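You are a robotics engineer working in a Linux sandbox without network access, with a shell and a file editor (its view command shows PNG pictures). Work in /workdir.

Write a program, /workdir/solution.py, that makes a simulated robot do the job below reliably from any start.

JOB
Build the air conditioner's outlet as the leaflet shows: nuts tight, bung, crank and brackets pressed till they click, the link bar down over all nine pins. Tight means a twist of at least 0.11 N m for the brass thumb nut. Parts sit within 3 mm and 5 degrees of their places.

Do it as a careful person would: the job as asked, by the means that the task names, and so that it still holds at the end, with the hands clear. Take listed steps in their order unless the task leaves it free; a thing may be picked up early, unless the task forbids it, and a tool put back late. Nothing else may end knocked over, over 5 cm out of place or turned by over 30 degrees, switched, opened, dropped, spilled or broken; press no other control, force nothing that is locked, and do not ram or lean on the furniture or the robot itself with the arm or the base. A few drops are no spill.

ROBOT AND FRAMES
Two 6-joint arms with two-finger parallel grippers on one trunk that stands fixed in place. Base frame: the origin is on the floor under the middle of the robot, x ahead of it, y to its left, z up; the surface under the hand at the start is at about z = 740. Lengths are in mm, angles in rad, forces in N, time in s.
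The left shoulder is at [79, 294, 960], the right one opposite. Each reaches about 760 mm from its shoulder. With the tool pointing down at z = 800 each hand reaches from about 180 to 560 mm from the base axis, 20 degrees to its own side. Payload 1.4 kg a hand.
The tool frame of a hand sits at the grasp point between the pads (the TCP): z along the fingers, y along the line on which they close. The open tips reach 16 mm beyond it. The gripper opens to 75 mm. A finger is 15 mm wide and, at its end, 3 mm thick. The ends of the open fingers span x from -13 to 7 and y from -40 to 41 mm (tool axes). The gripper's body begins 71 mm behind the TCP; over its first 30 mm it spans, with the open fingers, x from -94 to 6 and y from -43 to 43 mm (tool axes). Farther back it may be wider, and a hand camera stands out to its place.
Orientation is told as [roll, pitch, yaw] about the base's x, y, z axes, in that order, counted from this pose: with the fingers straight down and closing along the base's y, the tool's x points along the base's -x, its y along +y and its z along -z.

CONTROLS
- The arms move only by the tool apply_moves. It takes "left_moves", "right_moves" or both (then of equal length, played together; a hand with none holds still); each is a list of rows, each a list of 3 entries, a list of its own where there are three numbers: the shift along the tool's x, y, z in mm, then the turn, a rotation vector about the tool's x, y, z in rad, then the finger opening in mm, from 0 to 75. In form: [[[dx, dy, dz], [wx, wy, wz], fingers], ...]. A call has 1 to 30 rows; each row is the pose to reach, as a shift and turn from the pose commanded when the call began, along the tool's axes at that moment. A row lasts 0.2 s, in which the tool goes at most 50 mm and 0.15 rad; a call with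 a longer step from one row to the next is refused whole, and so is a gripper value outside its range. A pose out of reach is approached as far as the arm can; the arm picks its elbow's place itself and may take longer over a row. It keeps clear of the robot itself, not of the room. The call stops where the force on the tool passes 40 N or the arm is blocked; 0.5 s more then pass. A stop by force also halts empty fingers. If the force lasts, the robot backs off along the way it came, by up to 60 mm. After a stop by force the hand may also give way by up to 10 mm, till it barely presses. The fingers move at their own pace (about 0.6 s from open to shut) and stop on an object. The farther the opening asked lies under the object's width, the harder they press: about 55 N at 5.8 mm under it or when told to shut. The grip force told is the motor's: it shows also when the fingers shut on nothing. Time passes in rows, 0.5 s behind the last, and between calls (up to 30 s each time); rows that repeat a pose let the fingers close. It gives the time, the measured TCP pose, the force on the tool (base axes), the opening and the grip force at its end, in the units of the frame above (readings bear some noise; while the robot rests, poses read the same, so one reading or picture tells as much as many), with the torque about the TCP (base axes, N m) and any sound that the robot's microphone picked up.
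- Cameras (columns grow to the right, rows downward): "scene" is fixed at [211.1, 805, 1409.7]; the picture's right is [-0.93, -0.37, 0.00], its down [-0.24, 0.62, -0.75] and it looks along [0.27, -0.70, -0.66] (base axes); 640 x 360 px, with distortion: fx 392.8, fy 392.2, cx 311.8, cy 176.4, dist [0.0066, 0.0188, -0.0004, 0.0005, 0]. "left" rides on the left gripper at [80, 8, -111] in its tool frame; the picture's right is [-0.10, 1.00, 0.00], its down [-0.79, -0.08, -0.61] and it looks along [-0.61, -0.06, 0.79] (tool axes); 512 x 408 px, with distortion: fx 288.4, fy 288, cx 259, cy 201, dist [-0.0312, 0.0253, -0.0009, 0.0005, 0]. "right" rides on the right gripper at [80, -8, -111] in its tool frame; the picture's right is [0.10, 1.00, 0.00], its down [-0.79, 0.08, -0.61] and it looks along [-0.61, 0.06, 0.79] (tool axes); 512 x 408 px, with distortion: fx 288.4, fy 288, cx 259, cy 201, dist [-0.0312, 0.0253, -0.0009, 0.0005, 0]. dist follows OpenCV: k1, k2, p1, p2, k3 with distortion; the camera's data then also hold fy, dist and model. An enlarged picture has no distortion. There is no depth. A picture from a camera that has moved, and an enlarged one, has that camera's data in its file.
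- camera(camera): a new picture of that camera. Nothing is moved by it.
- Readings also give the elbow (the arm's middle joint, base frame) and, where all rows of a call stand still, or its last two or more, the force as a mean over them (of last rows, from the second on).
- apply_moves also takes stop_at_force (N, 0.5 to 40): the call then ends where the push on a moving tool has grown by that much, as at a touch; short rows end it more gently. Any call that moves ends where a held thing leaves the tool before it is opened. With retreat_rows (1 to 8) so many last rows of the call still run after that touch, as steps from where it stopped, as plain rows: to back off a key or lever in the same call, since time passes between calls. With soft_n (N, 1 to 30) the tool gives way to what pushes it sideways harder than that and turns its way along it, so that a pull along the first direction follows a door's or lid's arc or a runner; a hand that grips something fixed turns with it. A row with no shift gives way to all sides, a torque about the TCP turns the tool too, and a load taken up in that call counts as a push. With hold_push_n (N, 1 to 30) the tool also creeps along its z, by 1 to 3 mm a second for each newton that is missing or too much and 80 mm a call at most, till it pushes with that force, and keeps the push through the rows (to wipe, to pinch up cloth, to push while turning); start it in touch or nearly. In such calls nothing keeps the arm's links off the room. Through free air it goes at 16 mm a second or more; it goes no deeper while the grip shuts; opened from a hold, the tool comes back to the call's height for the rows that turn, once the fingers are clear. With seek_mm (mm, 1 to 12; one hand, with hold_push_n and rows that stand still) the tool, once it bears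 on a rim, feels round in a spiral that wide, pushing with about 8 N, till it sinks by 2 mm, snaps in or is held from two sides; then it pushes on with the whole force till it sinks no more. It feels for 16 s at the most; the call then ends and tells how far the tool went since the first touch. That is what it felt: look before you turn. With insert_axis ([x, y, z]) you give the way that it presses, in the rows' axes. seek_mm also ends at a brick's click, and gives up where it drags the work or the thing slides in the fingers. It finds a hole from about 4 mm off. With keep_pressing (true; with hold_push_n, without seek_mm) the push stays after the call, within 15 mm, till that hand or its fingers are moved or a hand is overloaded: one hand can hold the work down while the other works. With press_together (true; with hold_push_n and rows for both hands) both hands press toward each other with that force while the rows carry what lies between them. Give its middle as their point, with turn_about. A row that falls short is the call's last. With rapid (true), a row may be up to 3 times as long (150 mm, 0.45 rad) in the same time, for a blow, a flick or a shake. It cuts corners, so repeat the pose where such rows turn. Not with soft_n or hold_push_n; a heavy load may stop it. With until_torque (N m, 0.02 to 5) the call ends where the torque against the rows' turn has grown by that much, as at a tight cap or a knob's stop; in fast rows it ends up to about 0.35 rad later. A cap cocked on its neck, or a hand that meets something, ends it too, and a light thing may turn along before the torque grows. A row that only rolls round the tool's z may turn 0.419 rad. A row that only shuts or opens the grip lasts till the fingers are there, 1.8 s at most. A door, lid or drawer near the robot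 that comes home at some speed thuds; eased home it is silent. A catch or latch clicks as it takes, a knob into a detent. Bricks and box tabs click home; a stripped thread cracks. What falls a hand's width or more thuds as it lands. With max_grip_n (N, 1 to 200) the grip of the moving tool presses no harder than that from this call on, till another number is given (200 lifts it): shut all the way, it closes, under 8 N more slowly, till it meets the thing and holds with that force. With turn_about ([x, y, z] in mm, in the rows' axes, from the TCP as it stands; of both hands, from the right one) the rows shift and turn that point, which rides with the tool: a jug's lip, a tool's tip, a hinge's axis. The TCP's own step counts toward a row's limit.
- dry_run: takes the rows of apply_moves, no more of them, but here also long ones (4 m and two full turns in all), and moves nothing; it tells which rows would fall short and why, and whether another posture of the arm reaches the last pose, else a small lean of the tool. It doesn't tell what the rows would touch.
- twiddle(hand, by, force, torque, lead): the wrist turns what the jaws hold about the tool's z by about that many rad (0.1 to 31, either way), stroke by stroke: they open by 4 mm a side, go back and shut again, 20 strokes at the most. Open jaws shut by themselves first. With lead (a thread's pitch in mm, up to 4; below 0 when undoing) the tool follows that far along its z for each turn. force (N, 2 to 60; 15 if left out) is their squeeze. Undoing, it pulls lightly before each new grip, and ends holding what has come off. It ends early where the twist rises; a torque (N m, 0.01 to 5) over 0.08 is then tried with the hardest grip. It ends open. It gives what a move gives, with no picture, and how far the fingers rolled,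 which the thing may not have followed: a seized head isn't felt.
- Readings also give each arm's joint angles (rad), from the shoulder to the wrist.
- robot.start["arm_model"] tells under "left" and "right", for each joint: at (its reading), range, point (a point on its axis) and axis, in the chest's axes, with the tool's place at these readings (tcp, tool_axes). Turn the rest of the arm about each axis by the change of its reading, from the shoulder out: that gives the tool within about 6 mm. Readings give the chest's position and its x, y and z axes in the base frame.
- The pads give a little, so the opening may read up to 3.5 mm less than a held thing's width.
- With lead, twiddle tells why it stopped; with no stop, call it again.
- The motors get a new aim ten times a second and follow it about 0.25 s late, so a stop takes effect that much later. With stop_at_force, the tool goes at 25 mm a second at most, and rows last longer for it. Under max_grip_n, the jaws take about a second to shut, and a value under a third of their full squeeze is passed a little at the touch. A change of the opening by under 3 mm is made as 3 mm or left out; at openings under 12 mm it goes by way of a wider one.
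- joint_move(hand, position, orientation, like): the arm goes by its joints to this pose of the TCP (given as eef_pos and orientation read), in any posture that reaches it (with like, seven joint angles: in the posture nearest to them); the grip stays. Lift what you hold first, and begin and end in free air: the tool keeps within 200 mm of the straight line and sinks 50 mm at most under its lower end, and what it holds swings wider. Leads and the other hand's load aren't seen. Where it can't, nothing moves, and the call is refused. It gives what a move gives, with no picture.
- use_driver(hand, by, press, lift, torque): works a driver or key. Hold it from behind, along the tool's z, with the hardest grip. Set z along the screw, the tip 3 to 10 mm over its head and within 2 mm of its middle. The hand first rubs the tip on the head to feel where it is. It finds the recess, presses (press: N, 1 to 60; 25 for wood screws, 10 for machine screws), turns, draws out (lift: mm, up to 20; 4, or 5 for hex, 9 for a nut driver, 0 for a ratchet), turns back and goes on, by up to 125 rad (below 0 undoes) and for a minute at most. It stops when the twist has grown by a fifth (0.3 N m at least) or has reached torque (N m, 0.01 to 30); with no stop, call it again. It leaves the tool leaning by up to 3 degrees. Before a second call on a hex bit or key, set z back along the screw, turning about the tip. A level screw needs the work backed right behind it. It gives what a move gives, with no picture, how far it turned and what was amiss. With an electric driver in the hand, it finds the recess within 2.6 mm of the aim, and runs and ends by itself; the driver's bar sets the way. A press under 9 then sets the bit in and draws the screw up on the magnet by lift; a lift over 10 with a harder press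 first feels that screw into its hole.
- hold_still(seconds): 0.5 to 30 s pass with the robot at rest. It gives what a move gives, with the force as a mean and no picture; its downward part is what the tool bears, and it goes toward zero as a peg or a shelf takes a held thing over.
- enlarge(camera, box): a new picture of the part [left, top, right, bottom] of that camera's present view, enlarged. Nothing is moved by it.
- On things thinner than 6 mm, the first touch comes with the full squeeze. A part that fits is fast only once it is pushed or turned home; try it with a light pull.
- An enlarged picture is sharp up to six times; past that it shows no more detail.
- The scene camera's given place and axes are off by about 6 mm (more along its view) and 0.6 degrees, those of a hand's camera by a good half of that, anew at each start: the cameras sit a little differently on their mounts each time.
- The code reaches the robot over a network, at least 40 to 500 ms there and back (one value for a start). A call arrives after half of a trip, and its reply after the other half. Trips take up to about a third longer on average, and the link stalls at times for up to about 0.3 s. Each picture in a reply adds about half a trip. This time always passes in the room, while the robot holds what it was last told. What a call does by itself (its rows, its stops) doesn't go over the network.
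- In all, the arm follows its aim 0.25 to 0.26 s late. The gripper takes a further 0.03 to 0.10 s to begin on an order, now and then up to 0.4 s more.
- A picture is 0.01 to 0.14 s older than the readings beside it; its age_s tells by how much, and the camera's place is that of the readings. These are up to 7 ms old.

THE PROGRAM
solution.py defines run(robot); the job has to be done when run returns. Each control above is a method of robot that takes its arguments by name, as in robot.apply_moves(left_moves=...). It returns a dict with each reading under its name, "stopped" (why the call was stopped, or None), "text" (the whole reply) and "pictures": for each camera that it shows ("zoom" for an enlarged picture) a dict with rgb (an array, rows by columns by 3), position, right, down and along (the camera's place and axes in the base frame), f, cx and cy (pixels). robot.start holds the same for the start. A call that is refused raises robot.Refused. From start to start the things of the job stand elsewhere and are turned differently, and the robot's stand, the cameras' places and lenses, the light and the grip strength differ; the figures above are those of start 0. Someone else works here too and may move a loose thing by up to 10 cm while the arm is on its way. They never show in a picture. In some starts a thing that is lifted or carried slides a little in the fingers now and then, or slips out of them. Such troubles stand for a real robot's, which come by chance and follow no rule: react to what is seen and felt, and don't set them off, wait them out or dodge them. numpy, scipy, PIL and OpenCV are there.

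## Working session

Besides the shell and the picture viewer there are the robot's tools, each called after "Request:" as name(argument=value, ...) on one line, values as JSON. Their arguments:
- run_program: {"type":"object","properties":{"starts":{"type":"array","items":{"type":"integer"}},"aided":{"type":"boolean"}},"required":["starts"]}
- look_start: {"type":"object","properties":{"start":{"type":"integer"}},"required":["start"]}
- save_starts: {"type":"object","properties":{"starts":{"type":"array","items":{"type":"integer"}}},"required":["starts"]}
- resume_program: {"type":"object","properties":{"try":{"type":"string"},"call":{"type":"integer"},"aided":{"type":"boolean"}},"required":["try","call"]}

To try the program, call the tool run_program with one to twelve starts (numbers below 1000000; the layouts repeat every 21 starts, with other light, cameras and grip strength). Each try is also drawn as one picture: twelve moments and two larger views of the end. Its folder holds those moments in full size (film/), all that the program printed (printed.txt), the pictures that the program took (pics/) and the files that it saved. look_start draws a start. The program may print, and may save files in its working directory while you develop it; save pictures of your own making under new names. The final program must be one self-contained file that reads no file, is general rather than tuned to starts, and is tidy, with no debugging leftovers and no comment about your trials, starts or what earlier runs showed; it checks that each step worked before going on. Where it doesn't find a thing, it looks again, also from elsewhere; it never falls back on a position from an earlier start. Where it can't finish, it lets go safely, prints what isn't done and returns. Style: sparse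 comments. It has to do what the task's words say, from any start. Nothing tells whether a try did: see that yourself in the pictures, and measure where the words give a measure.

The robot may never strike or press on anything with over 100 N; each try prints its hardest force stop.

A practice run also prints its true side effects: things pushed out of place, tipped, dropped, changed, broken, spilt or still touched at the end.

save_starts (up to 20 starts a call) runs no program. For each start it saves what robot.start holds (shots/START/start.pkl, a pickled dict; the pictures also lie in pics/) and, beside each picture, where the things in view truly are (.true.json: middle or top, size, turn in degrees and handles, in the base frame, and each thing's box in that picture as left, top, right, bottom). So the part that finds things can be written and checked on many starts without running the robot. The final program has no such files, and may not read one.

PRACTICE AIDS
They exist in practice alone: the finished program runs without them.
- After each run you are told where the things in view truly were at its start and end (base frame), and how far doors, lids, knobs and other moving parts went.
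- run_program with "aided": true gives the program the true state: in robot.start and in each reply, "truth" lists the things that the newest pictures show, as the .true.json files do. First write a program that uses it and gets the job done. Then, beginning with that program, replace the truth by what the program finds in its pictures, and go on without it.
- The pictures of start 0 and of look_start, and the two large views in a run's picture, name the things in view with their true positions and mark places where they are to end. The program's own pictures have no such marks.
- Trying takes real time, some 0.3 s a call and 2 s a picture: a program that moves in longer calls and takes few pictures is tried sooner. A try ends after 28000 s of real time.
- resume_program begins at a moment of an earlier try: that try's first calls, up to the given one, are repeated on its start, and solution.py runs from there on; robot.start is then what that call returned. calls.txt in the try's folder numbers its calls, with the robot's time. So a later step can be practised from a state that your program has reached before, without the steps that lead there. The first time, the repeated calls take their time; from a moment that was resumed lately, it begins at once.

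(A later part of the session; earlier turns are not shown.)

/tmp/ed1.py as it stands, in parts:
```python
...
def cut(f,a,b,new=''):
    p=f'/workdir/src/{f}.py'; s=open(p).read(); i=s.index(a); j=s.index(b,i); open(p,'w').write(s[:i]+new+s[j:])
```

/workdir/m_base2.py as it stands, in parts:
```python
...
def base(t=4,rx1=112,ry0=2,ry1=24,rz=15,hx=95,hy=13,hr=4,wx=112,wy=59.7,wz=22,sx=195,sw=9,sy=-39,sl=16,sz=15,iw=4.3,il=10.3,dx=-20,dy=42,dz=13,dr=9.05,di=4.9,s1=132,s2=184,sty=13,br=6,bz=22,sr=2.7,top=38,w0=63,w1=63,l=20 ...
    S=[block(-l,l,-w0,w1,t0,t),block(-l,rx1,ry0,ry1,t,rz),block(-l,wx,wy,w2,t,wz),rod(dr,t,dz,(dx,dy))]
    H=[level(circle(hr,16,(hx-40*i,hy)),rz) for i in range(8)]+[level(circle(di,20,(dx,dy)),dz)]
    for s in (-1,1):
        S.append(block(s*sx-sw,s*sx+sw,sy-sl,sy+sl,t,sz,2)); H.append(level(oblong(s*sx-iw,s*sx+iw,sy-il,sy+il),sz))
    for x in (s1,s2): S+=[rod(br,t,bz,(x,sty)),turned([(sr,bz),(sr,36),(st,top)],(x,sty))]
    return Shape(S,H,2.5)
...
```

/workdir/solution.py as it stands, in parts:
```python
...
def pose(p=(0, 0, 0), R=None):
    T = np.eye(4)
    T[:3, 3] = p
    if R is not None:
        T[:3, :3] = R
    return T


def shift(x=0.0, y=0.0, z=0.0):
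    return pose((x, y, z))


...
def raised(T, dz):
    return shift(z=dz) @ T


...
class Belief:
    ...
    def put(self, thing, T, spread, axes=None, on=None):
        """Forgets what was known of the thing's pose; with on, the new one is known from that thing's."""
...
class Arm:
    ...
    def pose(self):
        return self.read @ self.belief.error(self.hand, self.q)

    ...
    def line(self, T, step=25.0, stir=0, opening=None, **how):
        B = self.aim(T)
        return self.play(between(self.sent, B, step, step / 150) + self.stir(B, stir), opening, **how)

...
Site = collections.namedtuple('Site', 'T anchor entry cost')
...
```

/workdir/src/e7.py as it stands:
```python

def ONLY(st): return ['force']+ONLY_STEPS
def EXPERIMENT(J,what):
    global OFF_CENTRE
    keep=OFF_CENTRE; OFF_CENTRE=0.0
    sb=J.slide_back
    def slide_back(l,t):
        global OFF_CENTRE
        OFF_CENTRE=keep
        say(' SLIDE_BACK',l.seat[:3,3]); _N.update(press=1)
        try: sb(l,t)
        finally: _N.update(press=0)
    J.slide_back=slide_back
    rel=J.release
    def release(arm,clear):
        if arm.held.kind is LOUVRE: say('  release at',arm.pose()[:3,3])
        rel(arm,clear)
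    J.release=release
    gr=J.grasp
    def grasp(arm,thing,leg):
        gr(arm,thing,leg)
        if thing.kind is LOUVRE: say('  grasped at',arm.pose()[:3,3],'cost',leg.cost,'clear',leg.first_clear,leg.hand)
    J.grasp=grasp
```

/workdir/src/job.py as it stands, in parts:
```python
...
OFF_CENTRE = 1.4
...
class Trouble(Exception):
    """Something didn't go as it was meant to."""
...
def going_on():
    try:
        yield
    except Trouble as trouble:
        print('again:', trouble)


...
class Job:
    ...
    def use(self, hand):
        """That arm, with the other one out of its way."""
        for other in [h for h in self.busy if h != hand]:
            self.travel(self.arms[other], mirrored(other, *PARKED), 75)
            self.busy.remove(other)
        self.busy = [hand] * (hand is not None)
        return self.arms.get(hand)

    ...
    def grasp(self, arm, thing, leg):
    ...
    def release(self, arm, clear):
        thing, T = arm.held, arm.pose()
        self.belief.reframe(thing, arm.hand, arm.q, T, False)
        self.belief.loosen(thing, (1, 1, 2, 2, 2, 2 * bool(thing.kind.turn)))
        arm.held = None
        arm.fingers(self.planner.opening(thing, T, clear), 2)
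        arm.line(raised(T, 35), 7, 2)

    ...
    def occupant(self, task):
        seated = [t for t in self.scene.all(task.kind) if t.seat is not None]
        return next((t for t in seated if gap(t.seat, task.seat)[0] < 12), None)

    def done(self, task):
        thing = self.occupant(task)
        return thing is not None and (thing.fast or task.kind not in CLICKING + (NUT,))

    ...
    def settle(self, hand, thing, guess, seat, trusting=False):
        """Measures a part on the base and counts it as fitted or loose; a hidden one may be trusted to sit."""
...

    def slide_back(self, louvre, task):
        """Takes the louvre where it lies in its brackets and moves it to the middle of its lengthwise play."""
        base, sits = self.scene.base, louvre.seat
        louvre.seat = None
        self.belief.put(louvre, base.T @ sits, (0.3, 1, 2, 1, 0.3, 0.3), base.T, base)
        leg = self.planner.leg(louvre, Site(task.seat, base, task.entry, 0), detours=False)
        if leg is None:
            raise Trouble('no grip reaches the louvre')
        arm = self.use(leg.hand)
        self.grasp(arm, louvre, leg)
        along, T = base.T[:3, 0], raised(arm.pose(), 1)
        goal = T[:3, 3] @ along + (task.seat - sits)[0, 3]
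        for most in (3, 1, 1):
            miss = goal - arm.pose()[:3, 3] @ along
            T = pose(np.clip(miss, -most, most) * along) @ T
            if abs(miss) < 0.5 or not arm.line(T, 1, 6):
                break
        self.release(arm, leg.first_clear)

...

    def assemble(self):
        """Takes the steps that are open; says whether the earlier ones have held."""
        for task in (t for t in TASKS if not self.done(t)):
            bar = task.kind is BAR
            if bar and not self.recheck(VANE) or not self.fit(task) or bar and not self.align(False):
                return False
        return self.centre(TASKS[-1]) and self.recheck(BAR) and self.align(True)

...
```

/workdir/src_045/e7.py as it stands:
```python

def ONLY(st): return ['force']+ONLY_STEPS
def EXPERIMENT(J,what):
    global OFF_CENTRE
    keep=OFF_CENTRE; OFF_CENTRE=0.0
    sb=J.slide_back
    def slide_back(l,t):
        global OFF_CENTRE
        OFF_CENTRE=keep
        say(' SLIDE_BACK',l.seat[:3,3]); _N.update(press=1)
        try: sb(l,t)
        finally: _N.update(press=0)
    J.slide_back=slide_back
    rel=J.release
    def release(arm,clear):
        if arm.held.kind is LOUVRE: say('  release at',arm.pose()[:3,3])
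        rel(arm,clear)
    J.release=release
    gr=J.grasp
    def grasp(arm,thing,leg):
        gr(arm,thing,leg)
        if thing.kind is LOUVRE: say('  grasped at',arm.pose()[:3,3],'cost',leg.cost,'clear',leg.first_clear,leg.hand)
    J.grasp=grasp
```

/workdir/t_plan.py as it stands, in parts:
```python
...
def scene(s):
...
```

Request:
run_program(starts=[131,137,144,147,151,150])

```text
start 131: the program ran to its end; ended at 505 s after 266 calls; force stops 0; side effects: none; picture: runs/045_start131/film.png
truly, at the start (base frame, mm): air outlet base middle [501.0, 59.0, 759.0], turned -96.0 degrees; vane middle [309.0, 457.0, 774.0], turned -47.0 degrees; vane middle [201.0, 201.0, 774.0], turned 0.0 degrees; vane middle [251.0, 260.0, 774.0], turned -79.0 degrees; vane middle [586.0, 436.0, 774.0], turned -81.0 degrees; vane middle [441.0, 462.0, 774.0], turned 143.0 degrees; vane middle [517.0, 362.0, 778.0], turned -90.0 degrees; vane middle [517.0, 318.0, 778.0], turned -90.0 degrees; swing motor middle [296.0, -328.0, 755.0], turned 31.0 degrees; link bar middle [252.0, 29.0, 763.0], turned -88.0 degrees; louvre middle [325.0, 32.0, 763.0], turned -88.0 degrees; drain bung middle [205.0, -94.0, 749.0], turned 86.0 degrees; brass thumb nut middle [588.0, -261.0, 747.0], turned -126.0 degrees; brass thumb nut middle [434.0, -314.0, 747.0], turned 134.0 degrees; louvre bracket middle [379.0, -170.0, 746.0], turned 110.0 degrees; louvre bracket middle [552.0, -335.0, 746.0], turned -138.0 degrees
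truly, at the end (base frame, mm): air outlet base middle [499.0, 58.0, 759.0], turned -97.0 degrees; vane middle [201.0, 201.0, 774.0], turned 0.0 degrees; vane middle [251.0, 260.0, 774.0], turned -79.0 degrees; vane middle [586.0, 436.0, 774.0], turned -81.0 degrees; vane middle [441.0, 462.0, 774.0], turned 143.0 degrees; vane middle [517.0, 362.0, 778.0], turned -90.0 degrees; vane middle [517.0, 318.0, 778.0], turned -90.0 degrees; swing motor middle [296.0, -328.0, 755.0], turned 31.0 degrees; link bar middle [252.0, 29.0, 763.0], turned -88.0 degrees; louvre middle [460.0, 63.0, 771.0], turned -96.0 degrees; brass thumb nut middle [588.0, -261.0, 747.0], turned -126.0 degrees; brass thumb nut middle [434.0, -314.0, 747.0], turned 134.0 degrees; louvre bracket middle [482.0, 256.0, 762.0], turned 84.0 degrees; crank middle [368.0, -261.0, 761.0], turned 29.0 degrees; temperature rocker middle [353.0, -656.0, 752.0], turned -90.0 degrees; back shell middle [429.0, -562.0, 748.0], turned -93.0 degrees
again: the bracket does not lie as it did
not done: bung
not done: motor
not done: nut
not done: nut
not done: crank
not done: vane
not done: vane
not done: vane
not done: vane
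not done: vane
not done: vane
not done: vane
not done: vane
not done: link bar

start 137: the program ran to its end; ended at 640 s after 283 calls; force stops 0; side effects: none; picture: runs/045_start137/film.png
truly, at the start (base frame, mm): air outlet base middle [470.0, 51.0, 759.0], turned -92.0 degrees; vane middle [249.0, 351.0, 778.0], turned -89.0 degrees; vane middle [372.0, 468.0, 774.0], turned -176.0 degrees; vane middle [568.0, 466.0, 774.0], turned -78.0 degrees; vane middle [268.0, 465.0, 774.0], turned 40.0 degrees; vane middle [409.0, 354.0, 778.0], turned -89.0 degrees; vane middle [582.0, 362.0, 774.0], turned -126.0 degrees; vane middle [575.0, 161.0, 774.0], turned -5.0 degrees; vane middle [320.0, 449.0, 774.0], turned -167.0 degrees; swing motor middle [219.0, -309.0, 755.0], turned -162.0 degrees; link bar middle [265.0, 35.0, 763.0], turned -89.0 degrees; louvre middle [338.0, 36.0, 763.0], turned -89.0 degrees; drain bung middle [213.0, -231.0, 749.0], turned 1.0 degrees; brass thumb nut middle [394.0, -350.0, 747.0], turned -176.0 degrees; brass thumb nut middle [208.0, -100.0, 747.0], turned -100.0 degrees; louvre bracket middle [608.0, -306.0, 746.0], turned 99.0 degrees
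truly, at the end (base frame, mm): air outlet base middle [471.0, 51.0, 759.0], turned -92.0 degrees; vane middle [372.0, 468.0, 774.0], turned -176.0 degrees; vane middle [568.0, 466.0, 774.0], turned -78.0 degrees; vane middle [409.0, 354.0, 778.0], turned -89.0 degrees; vane middle [582.0, 362.0, 774.0], turned -126.0 degrees; vane middle [575.0, 161.0, 774.0], turned -5.0 degrees; swing motor middle [219.0, -309.0, 755.0], turned -162.0 degrees; link bar middle [265.0, 35.0, 763.0], turned -89.0 degrees; louvre middle [432.0, 52.0, 771.0], turned -92.0 degrees; drain bung middle [213.0, -231.0, 749.0], turned 1.0 degrees; brass thumb nut middle [394.0, -350.0, 747.0], turned -176.0 degrees; brass thumb nut middle [208.0, -100.0, 747.0], turned -100.0 degrees; louvre bracket middle [438.0, 247.0, 762.0], turned -92.0 degrees; crank middle [295.0, -309.0, 746.0], turned 119.0 degrees; fuse cap middle [300.0, 592.0, 759.0], turned -90.0 degrees; fuse block middle [296.0, 592.0, 745.0], turned -90.0 degrees
not done: bung
not done: motor
not done: nut
not done: nut
not done: crank
not done: vane
not done: vane
not done: vane
not done: vane
not done: vane
not done: vane
not done: vane
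not done: vane
not done: link bar

start 144: the program ran to its end; ended at 489 s after 261 calls; force stops 0; side effects: none; picture: runs/045_start144/film.png
truly, at the start (base frame, mm): air outlet base middle [476.0, 100.0, 759.0], turned -90.0 degrees; vane middle [298.0, 408.0, 778.0], turned -94.0 degrees; vane middle [294.0, 364.0, 778.0], turned -94.0 degrees; vane middle [667.0, 516.0, 774.0], turned 65.0 degrees; vane middle [228.0, 292.0, 774.0], turned 8.0 degrees; vane middle [574.0, 245.0, 774.0], turned -37.0 degrees; vane middle [227.0, 442.0, 774.0], turned -28.0 degrees; vane middle [430.0, 502.0, 774.0], turned 33.0 degrees; vane middle [342.0, 500.0, 774.0], turned -140.0 degrees; swing motor middle [373.0, -288.0, 755.0], turned 178.0 degrees; link bar middle [266.0, 100.0, 763.0], turned -90.0 degrees; louvre middle [339.0, 100.0, 763.0], turned -90.0 degrees; drain bung middle [215.0, 78.0, 749.0], turned 73.0 degrees; brass thumb nut middle [314.0, -286.0, 747.0], turned 133.0 degrees; brass thumb nut middle [386.0, -67.0, 747.0], turned 125.0 degrees; louvre bracket middle [488.0, -278.0, 746.0], turned 178.0 degrees
truly, at the end (base frame, mm): air outlet base middle [476.0, 99.0, 759.0], turned -90.0 degrees; vane middle [298.0, 408.0, 778.0], turned -94.0 degrees; vane middle [294.0, 364.0, 778.0], turned -94.0 degrees; vane middle [667.0, 516.0, 774.0], turned 65.0 degrees; vane middle [228.0, 292.0, 774.0], turned 8.0 degrees; vane middle [574.0, 245.0, 774.0], turned -37.0 degrees; vane middle [227.0, 442.0, 774.0], turned -28.0 degrees; vane middle [430.0, 502.0, 774.0], turned 33.0 degrees; vane middle [342.0, 500.0, 774.0], turned -140.0 degrees; swing motor middle [373.0, -288.0, 755.0], turned 178.0 degrees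; link bar middle [266.0, 100.0, 763.0], turned -90.0 degrees; louvre middle [437.0, 100.0, 771.0], turned -90.0 degrees; drain bung middle [215.0, 78.0, 749.0], turned 73.0 degrees; brass thumb nut middle [314.0, -286.0, 747.0], turned 133.0 degrees; brass thumb nut middle [386.0, -67.0, 747.0], turned 125.0 degrees; louvre bracket middle [437.0, -96.0, 762.0], turned 90.0 degrees
not done: bung
not done: motor
not done: nut
not done: nut
not done: crank
not done: vane
not done: vane
not done: vane
not done: vane
not done: vane
not done: vane
not done: vane
not done: vane
not done: link bar

start 147: the program ran to its end; ended at 705 s after 294 calls; force stops 0; side effects: none; picture: runs/045_start147/film.png
truly, at the start (base frame, mm): air outlet base middle [519.0, 47.0, 759.0], turned -87.0 degrees; vane middle [681.0, 449.0, 774.0], turned 61.0 degrees; vane middle [334.0, 307.0, 778.0], turned -87.0 degrees; vane middle [277.0, 450.0, 774.0], turned 156.0 degrees; vane middle [384.0, 418.0, 774.0], turned -97.0 degrees; vane middle [476.0, 422.0, 774.0], turned 94.0 degrees; vane middle [270.0, 368.0, 774.0], turned 17.0 degrees; vane middle [572.0, 362.0, 778.0], turned -87.0 degrees; vane middle [729.0, 205.0, 774.0], turned 142.0 degrees; swing motor middle [297.0, -333.0, 755.0], turned -46.0 degrees; link bar middle [306.0, 65.0, 763.0], turned -94.0 degrees; louvre middle [378.0, 60.0, 763.0], turned -94.0 degrees; drain bung middle [480.0, -324.0, 749.0], turned 137.0 degrees; brass thumb nut middle [250.0, 75.0, 747.0], turned -150.0 degrees; brass thumb nut middle [623.0, -145.0, 747.0], turned 91.0 degrees; louvre bracket middle [607.0, -339.0, 746.0], turned 165.0 degrees
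truly, at the end (base frame, mm): air outlet base middle [518.0, 47.0, 759.0], turned -87.0 degrees; vane middle [681.0, 449.0, 774.0], turned 61.0 degrees; vane middle [334.0, 307.0, 778.0], turned -87.0 degrees; vane middle [277.0, 450.0, 774.0], turned 156.0 degrees; vane middle [384.0, 418.0, 774.0], turned -97.0 degrees; vane middle [476.0, 422.0, 774.0], turned 94.0 degrees; vane middle [270.0, 368.0, 774.0], turned 17.0 degrees; vane middle [572.0, 362.0, 778.0], turned -87.0 degrees; vane middle [729.0, 205.0, 774.0], turned 142.0 degrees; swing motor middle [297.0, -333.0, 755.0], turned -46.0 degrees; link bar middle [306.0, 65.0, 763.0], turned -94.0 degrees; louvre middle [479.0, 45.0, 771.0], turned -87.0 degrees; drain bung middle [480.0, -324.0, 749.0], turned 137.0 degrees; brass thumb nut middle [623.0, -145.0, 747.0], turned 91.0 degrees; louvre bracket middle [469.0, 239.0, 762.0], turned -87.0 degrees; crank middle [419.0, -333.0, 746.0], turned 102.0 degrees
not done: bung
not done: motor
not done: nut
not done: nut
not done: crank
not done: vane
not done: vane
not done: vane
not done: vane
not done: vane
not done: vane
not done: vane
not done: vane
not done: link bar

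start 151: the program ran to its end; ended at 604 s after 290 calls; force stops 0; side effects: none; picture: runs/045_start151/film.png
truly, at the start (base frame, mm): air outlet base middle [547.0, -62.0, 759.0], turned 91.0 degrees; vane middle [338.0, 255.0, 778.0], turned -86.0 degrees; vane middle [341.0, 211.0, 778.0], turned -86.0 degrees; vane middle [379.0, 394.0, 774.0], turned -29.0 degrees; vane middle [267.0, 228.0, 774.0], turned -162.0 degrees; vane middle [462.0, 343.0, 774.0], turned 102.0 degrees; vane middle [272.0, 44.0, 774.0], turned 157.0 degrees; vane middle [679.0, -64.0, 774.0], turned 1.0 degrees; vane middle [727.0, 212.0, 774.0], turned -137.0 degrees; swing motor middle [650.0, -356.0, 755.0], turned -175.0 degrees; link bar middle [343.0, -79.0, 763.0], turned -85.0 degrees; louvre middle [416.0, -73.0, 763.0], turned -85.0 degrees; drain bung middle [271.0, -333.0, 749.0], turned 113.0 degrees; brass thumb nut middle [352.0, -464.0, 747.0], turned 1.0 degrees; brass thumb nut middle [361.0, -316.0, 762.0], turned 147.0 degrees; louvre bracket middle [492.0, -350.0, 762.0], turned -7.0 degrees
truly, at the end (base frame, mm): air outlet base middle [504.0, -61.0, 759.0], turned 91.0 degrees; vane middle [338.0, 255.0, 778.0], turned -86.0 degrees; vane middle [341.0, 211.0, 778.0], turned -86.0 degrees; vane middle [379.0, 394.0, 774.0], turned -29.0 degrees; vane middle [267.0, 228.0, 774.0], turned -162.0 degrees; vane middle [272.0, 44.0, 774.0], turned 157.0 degrees; vane middle [679.0, -64.0, 774.0], turned 1.0 degrees; vane middle [727.0, 212.0, 774.0], turned -137.0 degrees; swing motor middle [650.0, -356.0, 755.0], turned -175.0 degrees; link bar middle [333.0, -76.0, 763.0], turned -89.0 degrees; louvre middle [543.0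, -60.0, 771.0], turned 90.0 degrees; drain bung middle [271.0, -333.0, 749.0], turned 113.0 degrees; brass thumb nut middle [352.0, -464.0, 747.0], turned 1.0 degrees; brass thumb nut middle [361.0, -316.0, 762.0], turned 147.0 degrees; louvre bracket middle [545.0, -256.0, 762.0], turned 90.0 degrees; louvre bracket middle [542.0, 134.0, 762.0], turned 91.0 degrees
not done: bung
not done: motor
not done: nut
not done: nut
not done: crank
not done: vane
not done: vane
not done: vane
not done: vane
not done: vane
not done: vane
not done: vane
not done: vane
not done: link bar

start 150: the program ran to its end; ended at 644 s after 321 calls; force stops 0; side effects: none; picture: runs/045_start150/film.png
truly, at the start (base frame, mm): air outlet base middle [575.0, -40.0, 759.0], turned -94.0 degrees; vane middle [292.0, 194.0, 774.0], turned -140.0 degrees; vane middle [755.0, 256.0, 774.0], turned -5.0 degrees; vane middle [706.0, 58.0, 774.0], turned 5.0 degrees; vane middle [377.0, 409.0, 774.0], turned 122.0 degrees; vane middle [442.0, 355.0, 774.0], turned 31.0 degrees; vane middle [706.0, 130.0, 774.0], turned 138.0 degrees; vane middle [510.0, 352.0, 774.0], turned -61.0 degrees; swing motor middle [704.0, -170.0, 755.0], turned -70.0 degrees; link bar middle [366.0, -50.0, 763.0], turned -90.0 degrees; louvre middle [439.0, -50.0, 763.0], turned -90.0 degrees; drain bung middle [356.0, -435.0, 749.0], turned 20.0 degrees; brass thumb nut middle [329.0, -150.0, 747.0], turned -83.0 degrees; brass thumb nut middle [507.0, -401.0, 749.0], turned 1.0 degrees; louvre bracket middle [782.0, -372.0, 746.0], turned -141.0 degrees; louvre bracket middle [483.0, -442.0, 746.0], turned -148.0 degrees
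truly, at the end (base frame, mm): air outlet base middle [547.0, -38.0, 759.0], turned -95.0 degrees; vane middle [292.0, 194.0, 774.0], turned -140.0 degrees; vane middle [313.0, 90.0, 774.0], turned 6.0 degrees; vane middle [755.0, 256.0, 774.0], turned -5.0 degrees; vane middle [706.0, 58.0, 774.0], turned 5.0 degrees; vane middle [377.0, 409.0, 774.0], turned 122.0 degrees; vane middle [442.0, 355.0, 774.0], turned 31.0 degrees; vane middle [706.0, 130.0, 774.0], turned 138.0 degrees; vane middle [510.0, 352.0, 774.0], turned -61.0 degrees; swing motor middle [704.0, -170.0, 755.0], turned -70.0 degrees; link bar middle [363.0, -49.0, 763.0], turned -91.0 degrees; louvre middle [508.0, -35.0, 771.0], turned -95.0 degrees; drain bung middle [356.0, -435.0, 749.0], turned 20.0 degrees; brass thumb nut middle [329.0, -150.0, 747.0], turned -83.0 degrees; brass thumb nut middle [507.0, -401.0, 749.0], turned 1.0 degrees; louvre bracket middle [525.0, 159.0, 762.0], turned 85.0 degrees
not done: bung
not done: motor
not done: nut
not done: nut
not done: crank
not done: vane
not done: vane
not done: vane
not done: vane
not done: vane
not done: vane
not done: vane
not done: vane
not done: link bar
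```

```bash
cd /workdir; for s in 131 137 144 147 151 150; do echo "== $s"; grep -n -m1 -B1 -A60 "FITTED louvre" runs/045_start$s/out.txt | grep -v -E "trim|misfit|PRINT not done|scales" | cut -c1-175 | sed 's/^[0-9]*[-:]//' | head -34; done
```

```text
== 131
 468 c249 FITTED louvre base [494.9  60.7 739.8] y-96 t0
 468 c249  SLIDE_BACK [  1.  -38.2  26.7]
 476 c250     ! l F [-4.4  3.4  0.2] M [0.02, -0.01, 0.02] z838.6 w 75.0
 478 c251     ! l F [ 0.1 -0.6 -0.1] M [0.02, 0.0, 0.05] z822.6 w 55.9
 478 c252     v93 see louvre 1.00/89 s2 [-0.5  0.1  2.6 -0.   0.1  0.1] 
 481 c253     ! l F [-0.4 -0.5  1.2] M [-0.01, 0.02, 0.04] z799.1 w 55.9
 481 c254     v94 see louvre 1.00/89 s2 [-0.6 -0.  -0.1  0.   0.1 -0.1] 
 484 c255     ! l F [-2.8  1.7  0.7] M [0.01, 0.03, -0.04] z779.0 w 55.9
 484 c256     v95 see louvre 0.97/87 s0 [ 0.  -0.1  0.1 -0.1 -0.  -0.1] 
 486 c257     ! l F [-0.2  0.7 -0.2] M [0.0, -0.02, -0.01] z778.5 w 55.9
 488 c258     ! l F [ 0.8 -1.   0.6] M [0.02, 0.0, 0.01] z778.5 w 40.9
 488 c258   grasped at [455.7  64.1 778.5] cost 2.5032611227687314 clear 42.0 left
 490 c259     ! l F [ 1.1 -1.3 -0.3] M [0.01, -0.02, 0.01] z778.8 w 40.9
 490 c259   release at [455.7  64.8 778.8]
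 490 c259    release w 40.9
 491 c260     ! l F [-2.2  1.2  0.3] M [0.0, 0.02, -0.02] z778.8 w 55.9
 493 c261     ! l F [ 0.2 -1.2 -1. ] M [0.01, 0.01, 0.0] z812.6 w 55.9
 498 c264     v96 see base 0.97/202 s1 [ 0.6  0.9 -0.4  0.1 -0.  -0. ] 
 498 c265     v97 see base 0.98/292 s1 [ 0.2  0.  -0.1  0.1 -0.1  0. ] 
 498 c265  sort_out [456.7  64.7 766.5] y84 t2
 498 c265  sorted True [456.7  64.7 766.5] y84 t2
 498 c265     v97 see louvre 1.00/153 s1 [ 1.   0.6 -1.2 -0.3 -1.1 -0.1] 
 498 c265  measure louvre [ -0.2 -37.4  25.5] [  3.6  -0.2 179.9] ray [-6.3 -3.7  6.8] base [494.7  61.1] -96.2
 505 c266 END cpu111
== 137
 574 c265 FITTED louvre base [470.2  49.5 739.8] y-92 t0
 574 c265  SLIDE_BACK [  1.6 -37.8  26.7]
 596 c266     ! l F [ 0.3  0.  -0.1] M [0.01, 0.07, -0.02] z838.4 w 75.0
 598 c267     ! l F [0.1 0.5 0.5] M [-0.01, -0.01, 0.01] z823.0 w 56.0
 598 c268     v97 see louvre 1.00/92 s2 [-0.6 -0.2  2.6 -0.1  0.1 -0.1] 
 601 c269     ! l F [-1.6  1.2  2. ] M [0.04, 0.01, -0.04] z800.6 w 56.0
 601 c270     v98 see louvre 1.00/93 s0 [-0.  -0.  -0.2 -0.1  0.   0.1] 
 604 c271     ! l F [-2.9  1.9  0.3] M [0.01, 0.03, 0.03] z778.4 w 56.0
 604 c272     v99 see louvre 0.99/91 s1 [-0.2 -0.  -0.3 -0.   0.  -0. ] 
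 607 c273     ! l F [ 0.   0.8 -0.2] M [0.04, 0.05, 0.01] z778.4 w 56.0
 608 c274     ! l F [ 0.2 -0.2  1.4] M [0.01, 0.06, -0.02] z778.3 w 41.0
 608 c274   grasped at [431.5  49.2 778.3] cost 2.501989792627696 clear 42.0 left
 611 c275     ! l F [-2.5  1.9  0. ] M [0.01, -0.07, 0.01] z778.9 w 41.0
 613 c276     ! l F [ 1.7 -2.5  0. ] M [0.03, 0.0, 0.04] z778.8 w 41.0
 613 c276   release at [431.7  50.8 778.8]
 613 c276    release w 41.0
 614 c277     ! l F [-0.2  0.6  0.2] M [0.02, 0.04, 0.0] z778.7 w 56.0
 617 c278     ! l F [ 0.9  0.5 -0.7] M [-0.01, -0.01, 0.02] z812.0 w 56.0
 622 c281     v100 see base 0.97/213 s1 [ 1.   0.6 -0.2  0.1 -0.1  0.1] 
 622 c282     v101 see base 0.98/316 s0 [ 0.1  0.1  0.1  0.  -0.   0. ] 
 622 c282  sort_out [432.6  50.1 766.4] y88 t2
 622 c282  sorted True [432.6  50.1 766.4] y88 t2
 622 c282     v101 see louvre 0.96/163 s1 [ 1.   0.6 -1.4 -0.  -1.  -0. ] 
 622 c282  measure louvre [  0.1 -36.8  25.2] [   2.8    0.3 -179.9] ray [-7.2 -3.3  6.1] base [470.3  49.7] -91.8
 640 c283 END cpu167
== 144
 453 c245 FITTED louvre base [475.  100.7 739.6] y-90 t0
 453 c245  SLIDE_BACK [  2.4 -37.5  26.2]
 461 c246     ! l F [-4.   2.9 -0.1] M [-0.04, -0.03, 0.06] z839.1 w 75.0
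 463 c247     ! l F [-1.2  0.   0.9] M [0.02, 0.04, -0.01] z821.8 w 56.0
 463 c248     v90 see louvre 1.00/90 s3 [-0.7  0.1  3.4  0.1  0.2  0.1] 
 466 c249     ! l F [-2.4  1.3  0.6] M [-0.04, 0.03, -0.02] z798.5 w 56.0
 466 c250     v91 see louvre 0.95/91 s0 [-0.2  0.  -0.   0.   0.   0. ] 
 469 c251     ! l F [-1.9  1.1  1.1] M [-0.03, 0.01, 0.0] z778.9 w 56.0
 469 c252     v92 see louvre 0.95/89 s0 [-0.  -0.   0.1 -0.  -0.   0. ] 
 471 c253     ! l F [ 0.4 -2.   1. ] M [-0.01, 0.04, 0.01] z778.7 w 41.2
 471 c253   grasped at [436.3  98.3 778.7] cost 2.5038903345924055 clear 42.0 left
 474 c254     ! l F [ 2.5 -2.3  0. ] M [0.03, 0.0, -0.02] z779.2 w 41.2
 474 c254   release at [435.8 100.5 779.2]
 474 c254    release w 41.2
 475 c255     ! l F [ 0.8 -0.5 -0.6] M [0.02, 0.01, 0.02] z779.0 w 56.1
 477 c256     ! l F [ 1.6 -1.5 -1.5] M [0.01, -0.03, 0.01] z811.7 w 56.1
 482 c259     v93 see base 0.98/202 s0 [ 0.8  0.3 -0.1  0.  -0.1  0. ] 
 482 c260     v94 see base 0.97/301 s1 [ 0.1 -0.1  0.1 -0.  -0.1  0. ] 
 482 c260  sort_out [437.5  99.6 765.8] y90 t3
 482 c260  sorted True [437.5  99.6 765.8] y90 t3
 482 c260     v94 see louvre 0.97/160 s3 [ 0.7  2.2 -1.4 -0.2 -1.1 -0.1] 
 482 c260  measure louvre [ -1.  -36.8  24.8] [  3.8  -0.2 179.9] ray [-6.6 -3.6  6.6] base [474.9 100.8] -90.1
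 489 c261 END cpu97
== 147
 635 c277 FITTED louvre base [516.6  46.  739.7] y-87 t0
 635 c277  SLIDE_BACK [  0.8 -38.   26.7]
 657 c278     ! l F [-6.8  3.9 -0.3] M [-0.05, -0.04, 0.05] z838.1 w 75.0
 659 c279     ! l F [ 2.2 -0.5  0.4] M [0.06, 0.03, 0.01] z821.7 w 56.0
 659 c280     v100 see louvre 0.99/91 s3 [ 0.4 -0.1  3.2 -0.2  0.   0.2] 
 663 c281     ! l F [-4.   2.2  0.8] M [-0.02, -0.05, 0.0] z800.1 w 56.0
 663 c282     v101 see louvre 0.99/91 s8 [-1.4 -0.4 -0.3 -0.1  0.1 -0.2] 
 667 c283     ! l F [-2.4  1.7 -1.3] M [0.02, -0.02, 0.01] z777.2 w 56.0
 667 c284     v102 see louvre 0.99/89 s1 [ 0.5  0.   0.3 -0.  -0.1 -0. ] 
 670 c285     ! l F [-4.3  1.4  0.4] M [0.0, 0.04, 0.0] z778.9 w 56.0
 671 c286     ! l F [ 0.3 -0.2 -0.4] M [-0.05, -0.04, -0.02] z777.9 w 41.2
 671 c286   grasped at [477.9  44.2 777.9] cost 2.5417551883028566 clear 42.0 left
 674 c287     ! l F [ 4.7 -3.5  0.9] M [0.08, 0.04, -0.01] z778.1 w 41.2
 674 c287   release at [477.5  44.7 778.1]
 674 c287    release w 41.2
 676 c288     ! l F [ 3.1 -1.4  0. ] M [-0.01, 0.04, 0.02] z778.0 w 56.0
 678 c289     ! l F [ 2.7 -2.8 -0.4] M [0.0, 0.0, 0.01] z811.1 w 56.0
 683 c292     v103 see base 0.98/213 s1 [ 0.4  1.2 -0.4  0.1 -0.   0.1] 
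 683 c293     v104 see base 0.97/296 s0 [ 0.1  0.   0.1  0.  -0.   0. ] 
 683 c293  sort_out [478.8  44.  766.4] y93 t2
 683 c293  sorted True [478.8  44.  766.4] y93 t2
 683 c293     v104 see louvre 0.98/156 s1 [ 0.6  0.6 -1.4  0.1 -0.9 -0. ] 
 683 c293  measure louvre [ -0.2 -37.3  25.3] [   2.9    0.2 -179.9] ray [-7.3 -3.1  6. ] base [516.7  46.5] -87.0
 705 c294 END cpu197
== 151
 568 c274 FITTED louvre base [506.7 -62.3 739.3] y90 t0
 568 c274  SLIDE_BACK [  0.5 -39.6  28.1]
 575 c275     ! r F [-7.8 -2.4  0.9] M [-0.02, -0.04, 0.06] z838.5 w 75.1
 577 c276     ! r F [-0.7 -0.2  1.2] M [-0.02, 0.01, -0.01] z824.2 w 56.0
 577 c277     v102 see louvre 1.00/91 s1 [-0.4  0.2  0.4 -0.  -0.   0.3] 
 580 c278     ! r F [-3.1 -1.8 -0.2] M [-0.03, -0.01, -0.05] z798.9 w 56.0
 580 c279     v103 see louvre 1.00/92 s0 [-0.   0.1  0.3  0.  -0.   0. ] 
 583 c280     ! r F [1.7 0.8 0.2] M [-0.01, 0.03, 0.01] z777.6 w 56.0
 583 c281     v104 see louvre 1.00/92 s0 [-0.  -0.   0.2 -0.  -0.  -0. ] 
 585 c282     ! r F [0.  0.4 0.3] M [-0.01, 0.02, -0.03] z777.5 w 41.2
 585 c282   grasped at [545.4 -78.5 777.5] cost 3.255683336630236 clear 42.0 right
 587 c283     ! r F [ 4.   1.8 -1.1] M [0.02, 0.02, 0.02] z777.7 w 41.2
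 587 c283   release at [545.1 -78.6 777.7]
 587 c283    release w 41.2
 589 c284     ! r F [ 0.7  1.  -1.2] M [-0.02, 0.02, -0.03] z777.8 w 56.0
 591 c285     ! r F [-2.9 -0.6 -0.1] M [0.02, -0.01, -0.01] z813.0 w 56.0
 596 c288     v105 see base 0.97/95 s0 [ 0.8 -0.6  0.1  0.  -0.  -0.1] 
 596 c289     v106 see base 0.97/135 s0 [-0.  -0.   0.1  0.   0.  -0. ] 
 596 c289  sort_out [546.6 -62.5 767.4] y-90 t1
 596 c289  sorted True [546.6 -62.5 767.4] y-90 t1
 596 c289     v106 see louvre 1.00/160 s0 [-0.2 -0.1 -0.  -0.1 -0.4 -0.2] 
 596 c289  measure louvre [  0.2 -39.4  28.1] [ -1.2   0.2 179.7] ray [-6.6  4.7  5.9] base [507.  -62.8] 90.0
 604 c290 END cpu159
== 150
 610 c305 FITTED louvre base [544.9 -38.9 739.5] y-95 t0
 610 c305  SLIDE_BACK [  0.3 -38.2  27.1]
 616 c306     ! r F [-8.8 -5.5 -0.2] M [0.0, -0.03, -0.06] z838.3 w 75.0
 618 c307     ! r F [-2.8 -1.4  0.5] M [-0.01, 0.05, -0.01] z823.9 w 56.1
 618 c308     v115 see louvre 0.99/97 s2 [-0.4 -0.5  2.5 -0.2  0.4  0. ] 
 621 c309     ! r F [ 3.4  2.5 -1.3] M [0.01, 0.03, 0.02] z798.7 w 56.1
 621 c310     v116 see louvre 0.99/91 s1 [-0.4  0.2 -0.   0.1  0.1  0.1] 
 624 c311     ! r F [-1.6 -0.8  0.9] M [-0.02, 0.01, 0.02] z779.4 w 56.1
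 624 c312     v117 see louvre 1.00/90 s1 [-0.1 -0.  -0.3  0.1  0.  -0. ] 
 626 c313     ! r F [ 1.6  1.6 -0.3] M [0.02, -0.02, 0.03] z778.0 w 56.1
 628 c314     ! r F [1.7 1.3 0.7] M [0.01, -0.01, 0.0] z777.9 w 41.2
 628 c314   grasped at [506.2 -38.2 777.9] cost 2.8640742063209808 clear 42.0 right
 628 c314   release at [506.2 -38.2 777.9]
 628 c314    release w 41.2
 630 c315     ! r F [0.9 0.  0.4] M [-0.03, 0.02, 0.02] z777.9 w 56.1
 632 c316     ! r F [-1.1 -0.7 -1.7] M [0.0, -0.01, 0.04] z812.5 w 56.1
 637 c319     v118 see base 0.98/192 s0 [ 0.7 -0.5 -0.  -0.  -0.1 -0. ] 
 637 c320     v119 see base 0.99/296 s0 [ 0.1  0.   0.2 -0.  -0.  -0. ] 
 637 c320  sort_out [506.8 -35.8 766.6] y84 t2
 637 c320  sorted True [506.8 -35.8 766.6] y84 t2
 637 c320     v119 see louvre 0.98/158 s0 [ 0.6 -0.2 -1.  -0.1 -0.6 -0. ] 
 637 c320  measure louvre [  0.3 -37.6  26.1] [  2.6  -0.3 179.9] ray [ 6.8 -3.6  6.4] base [544.9 -39.3] -95.4
 644 c321 END cpu130
```

```bash
cd /workdir; python - <<'P'
exec(open('/tmp/ed1.py').read())
cut('job','    def slide_back(self','    def assemble(self','''    def slide_back(self, louvre, task, off):
        """Takes the louvre where it lies in its brackets and moves it lengthwise by as much as it is off."""
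        base, louvre.seat = self.scene.base, None
        self.belief.put(louvre, base.T @ shift(off) @ task.seat, (0.3, 1, 2, 1, 0.3, 0.3), base.T, base)
        leg = self.planner.leg(louvre, Site(task.seat, base, task.entry, 0), detours=False)
        if leg is None:
            raise Trouble('no grip reaches the louvre')
        arm = self.use(leg.hand)
        self.grasp(arm, louvre, leg)
        along, T = base.T[:3, 0], raised(arm.pose(), 1)
        goal = T[:3, 3] @ along - off
        for most in (3, 1, 1):
            miss = goal - arm.pose()[:3, 3] @ along
            T = pose(np.clip(miss, -most, most) * along) @ T
            if abs(miss) < 0.5 or not arm.line(T, 1, 6):
                break
        self.release(arm, leg.first_clear)

    def centre(self, task):
        """Brings the louvre near the middle of its lengthwise play; says whether it still sits."""
        louvre = self.occupant(task)
        for _ in range(3):
            off = 0 if louvre.seat is None else (louvre.seat - task.seat)[0, 3]
            if abs(off) <= OFF_CENTRE:
                break
            with going_on():
                self.slide_back(louvre, task, off)
            with going_on():
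                self.settle(self.busy[0], louvre, shift(off / 3) @ task.seat, task.seat)
        return self.done(task)

''')
P
sed -i 's/def slide_back(l,t):/def slide_back(l,t,off):/; s/try: sb(l,t)/try: sb(l,t,off)/' src/e7.py
grep -n -A45 "def slide_back" src/job.py | tail -16
python /tmp/wrap.py -v; X=e7 ./mk.sh ""; echo "ONLY_STEPS=[]" >> solution.py; python -c "import solution"; rm -rf src_046; cp -r src src_046
```

```text
794-
795-    def assemble(self):
796-        """Takes the steps that are open; says whether the earlier ones have held."""
797-        for task in (t for t in TASKS if not self.done(t)):
798-            bar = task.kind is BAR
799-            if bar and not self.recheck(VANE) or not self.fit(task) or bar and not self.align(False):
800-                return False
801-        return self.centre(TASKS[-1]) and self.recheck(BAR) and self.align(True)
802-
803-    def retire(self):
804-        """Lets go of whatever the fingers still hold, and takes the hands away."""
805-        for arm in self.arms.values():
806-            if arm.held:
807-                self.lower(arm, arm.width)
808-            elif arm.opening < arm.width - 2:
809-                arm.fingers(arm.width + SPARES[1], 2)
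```

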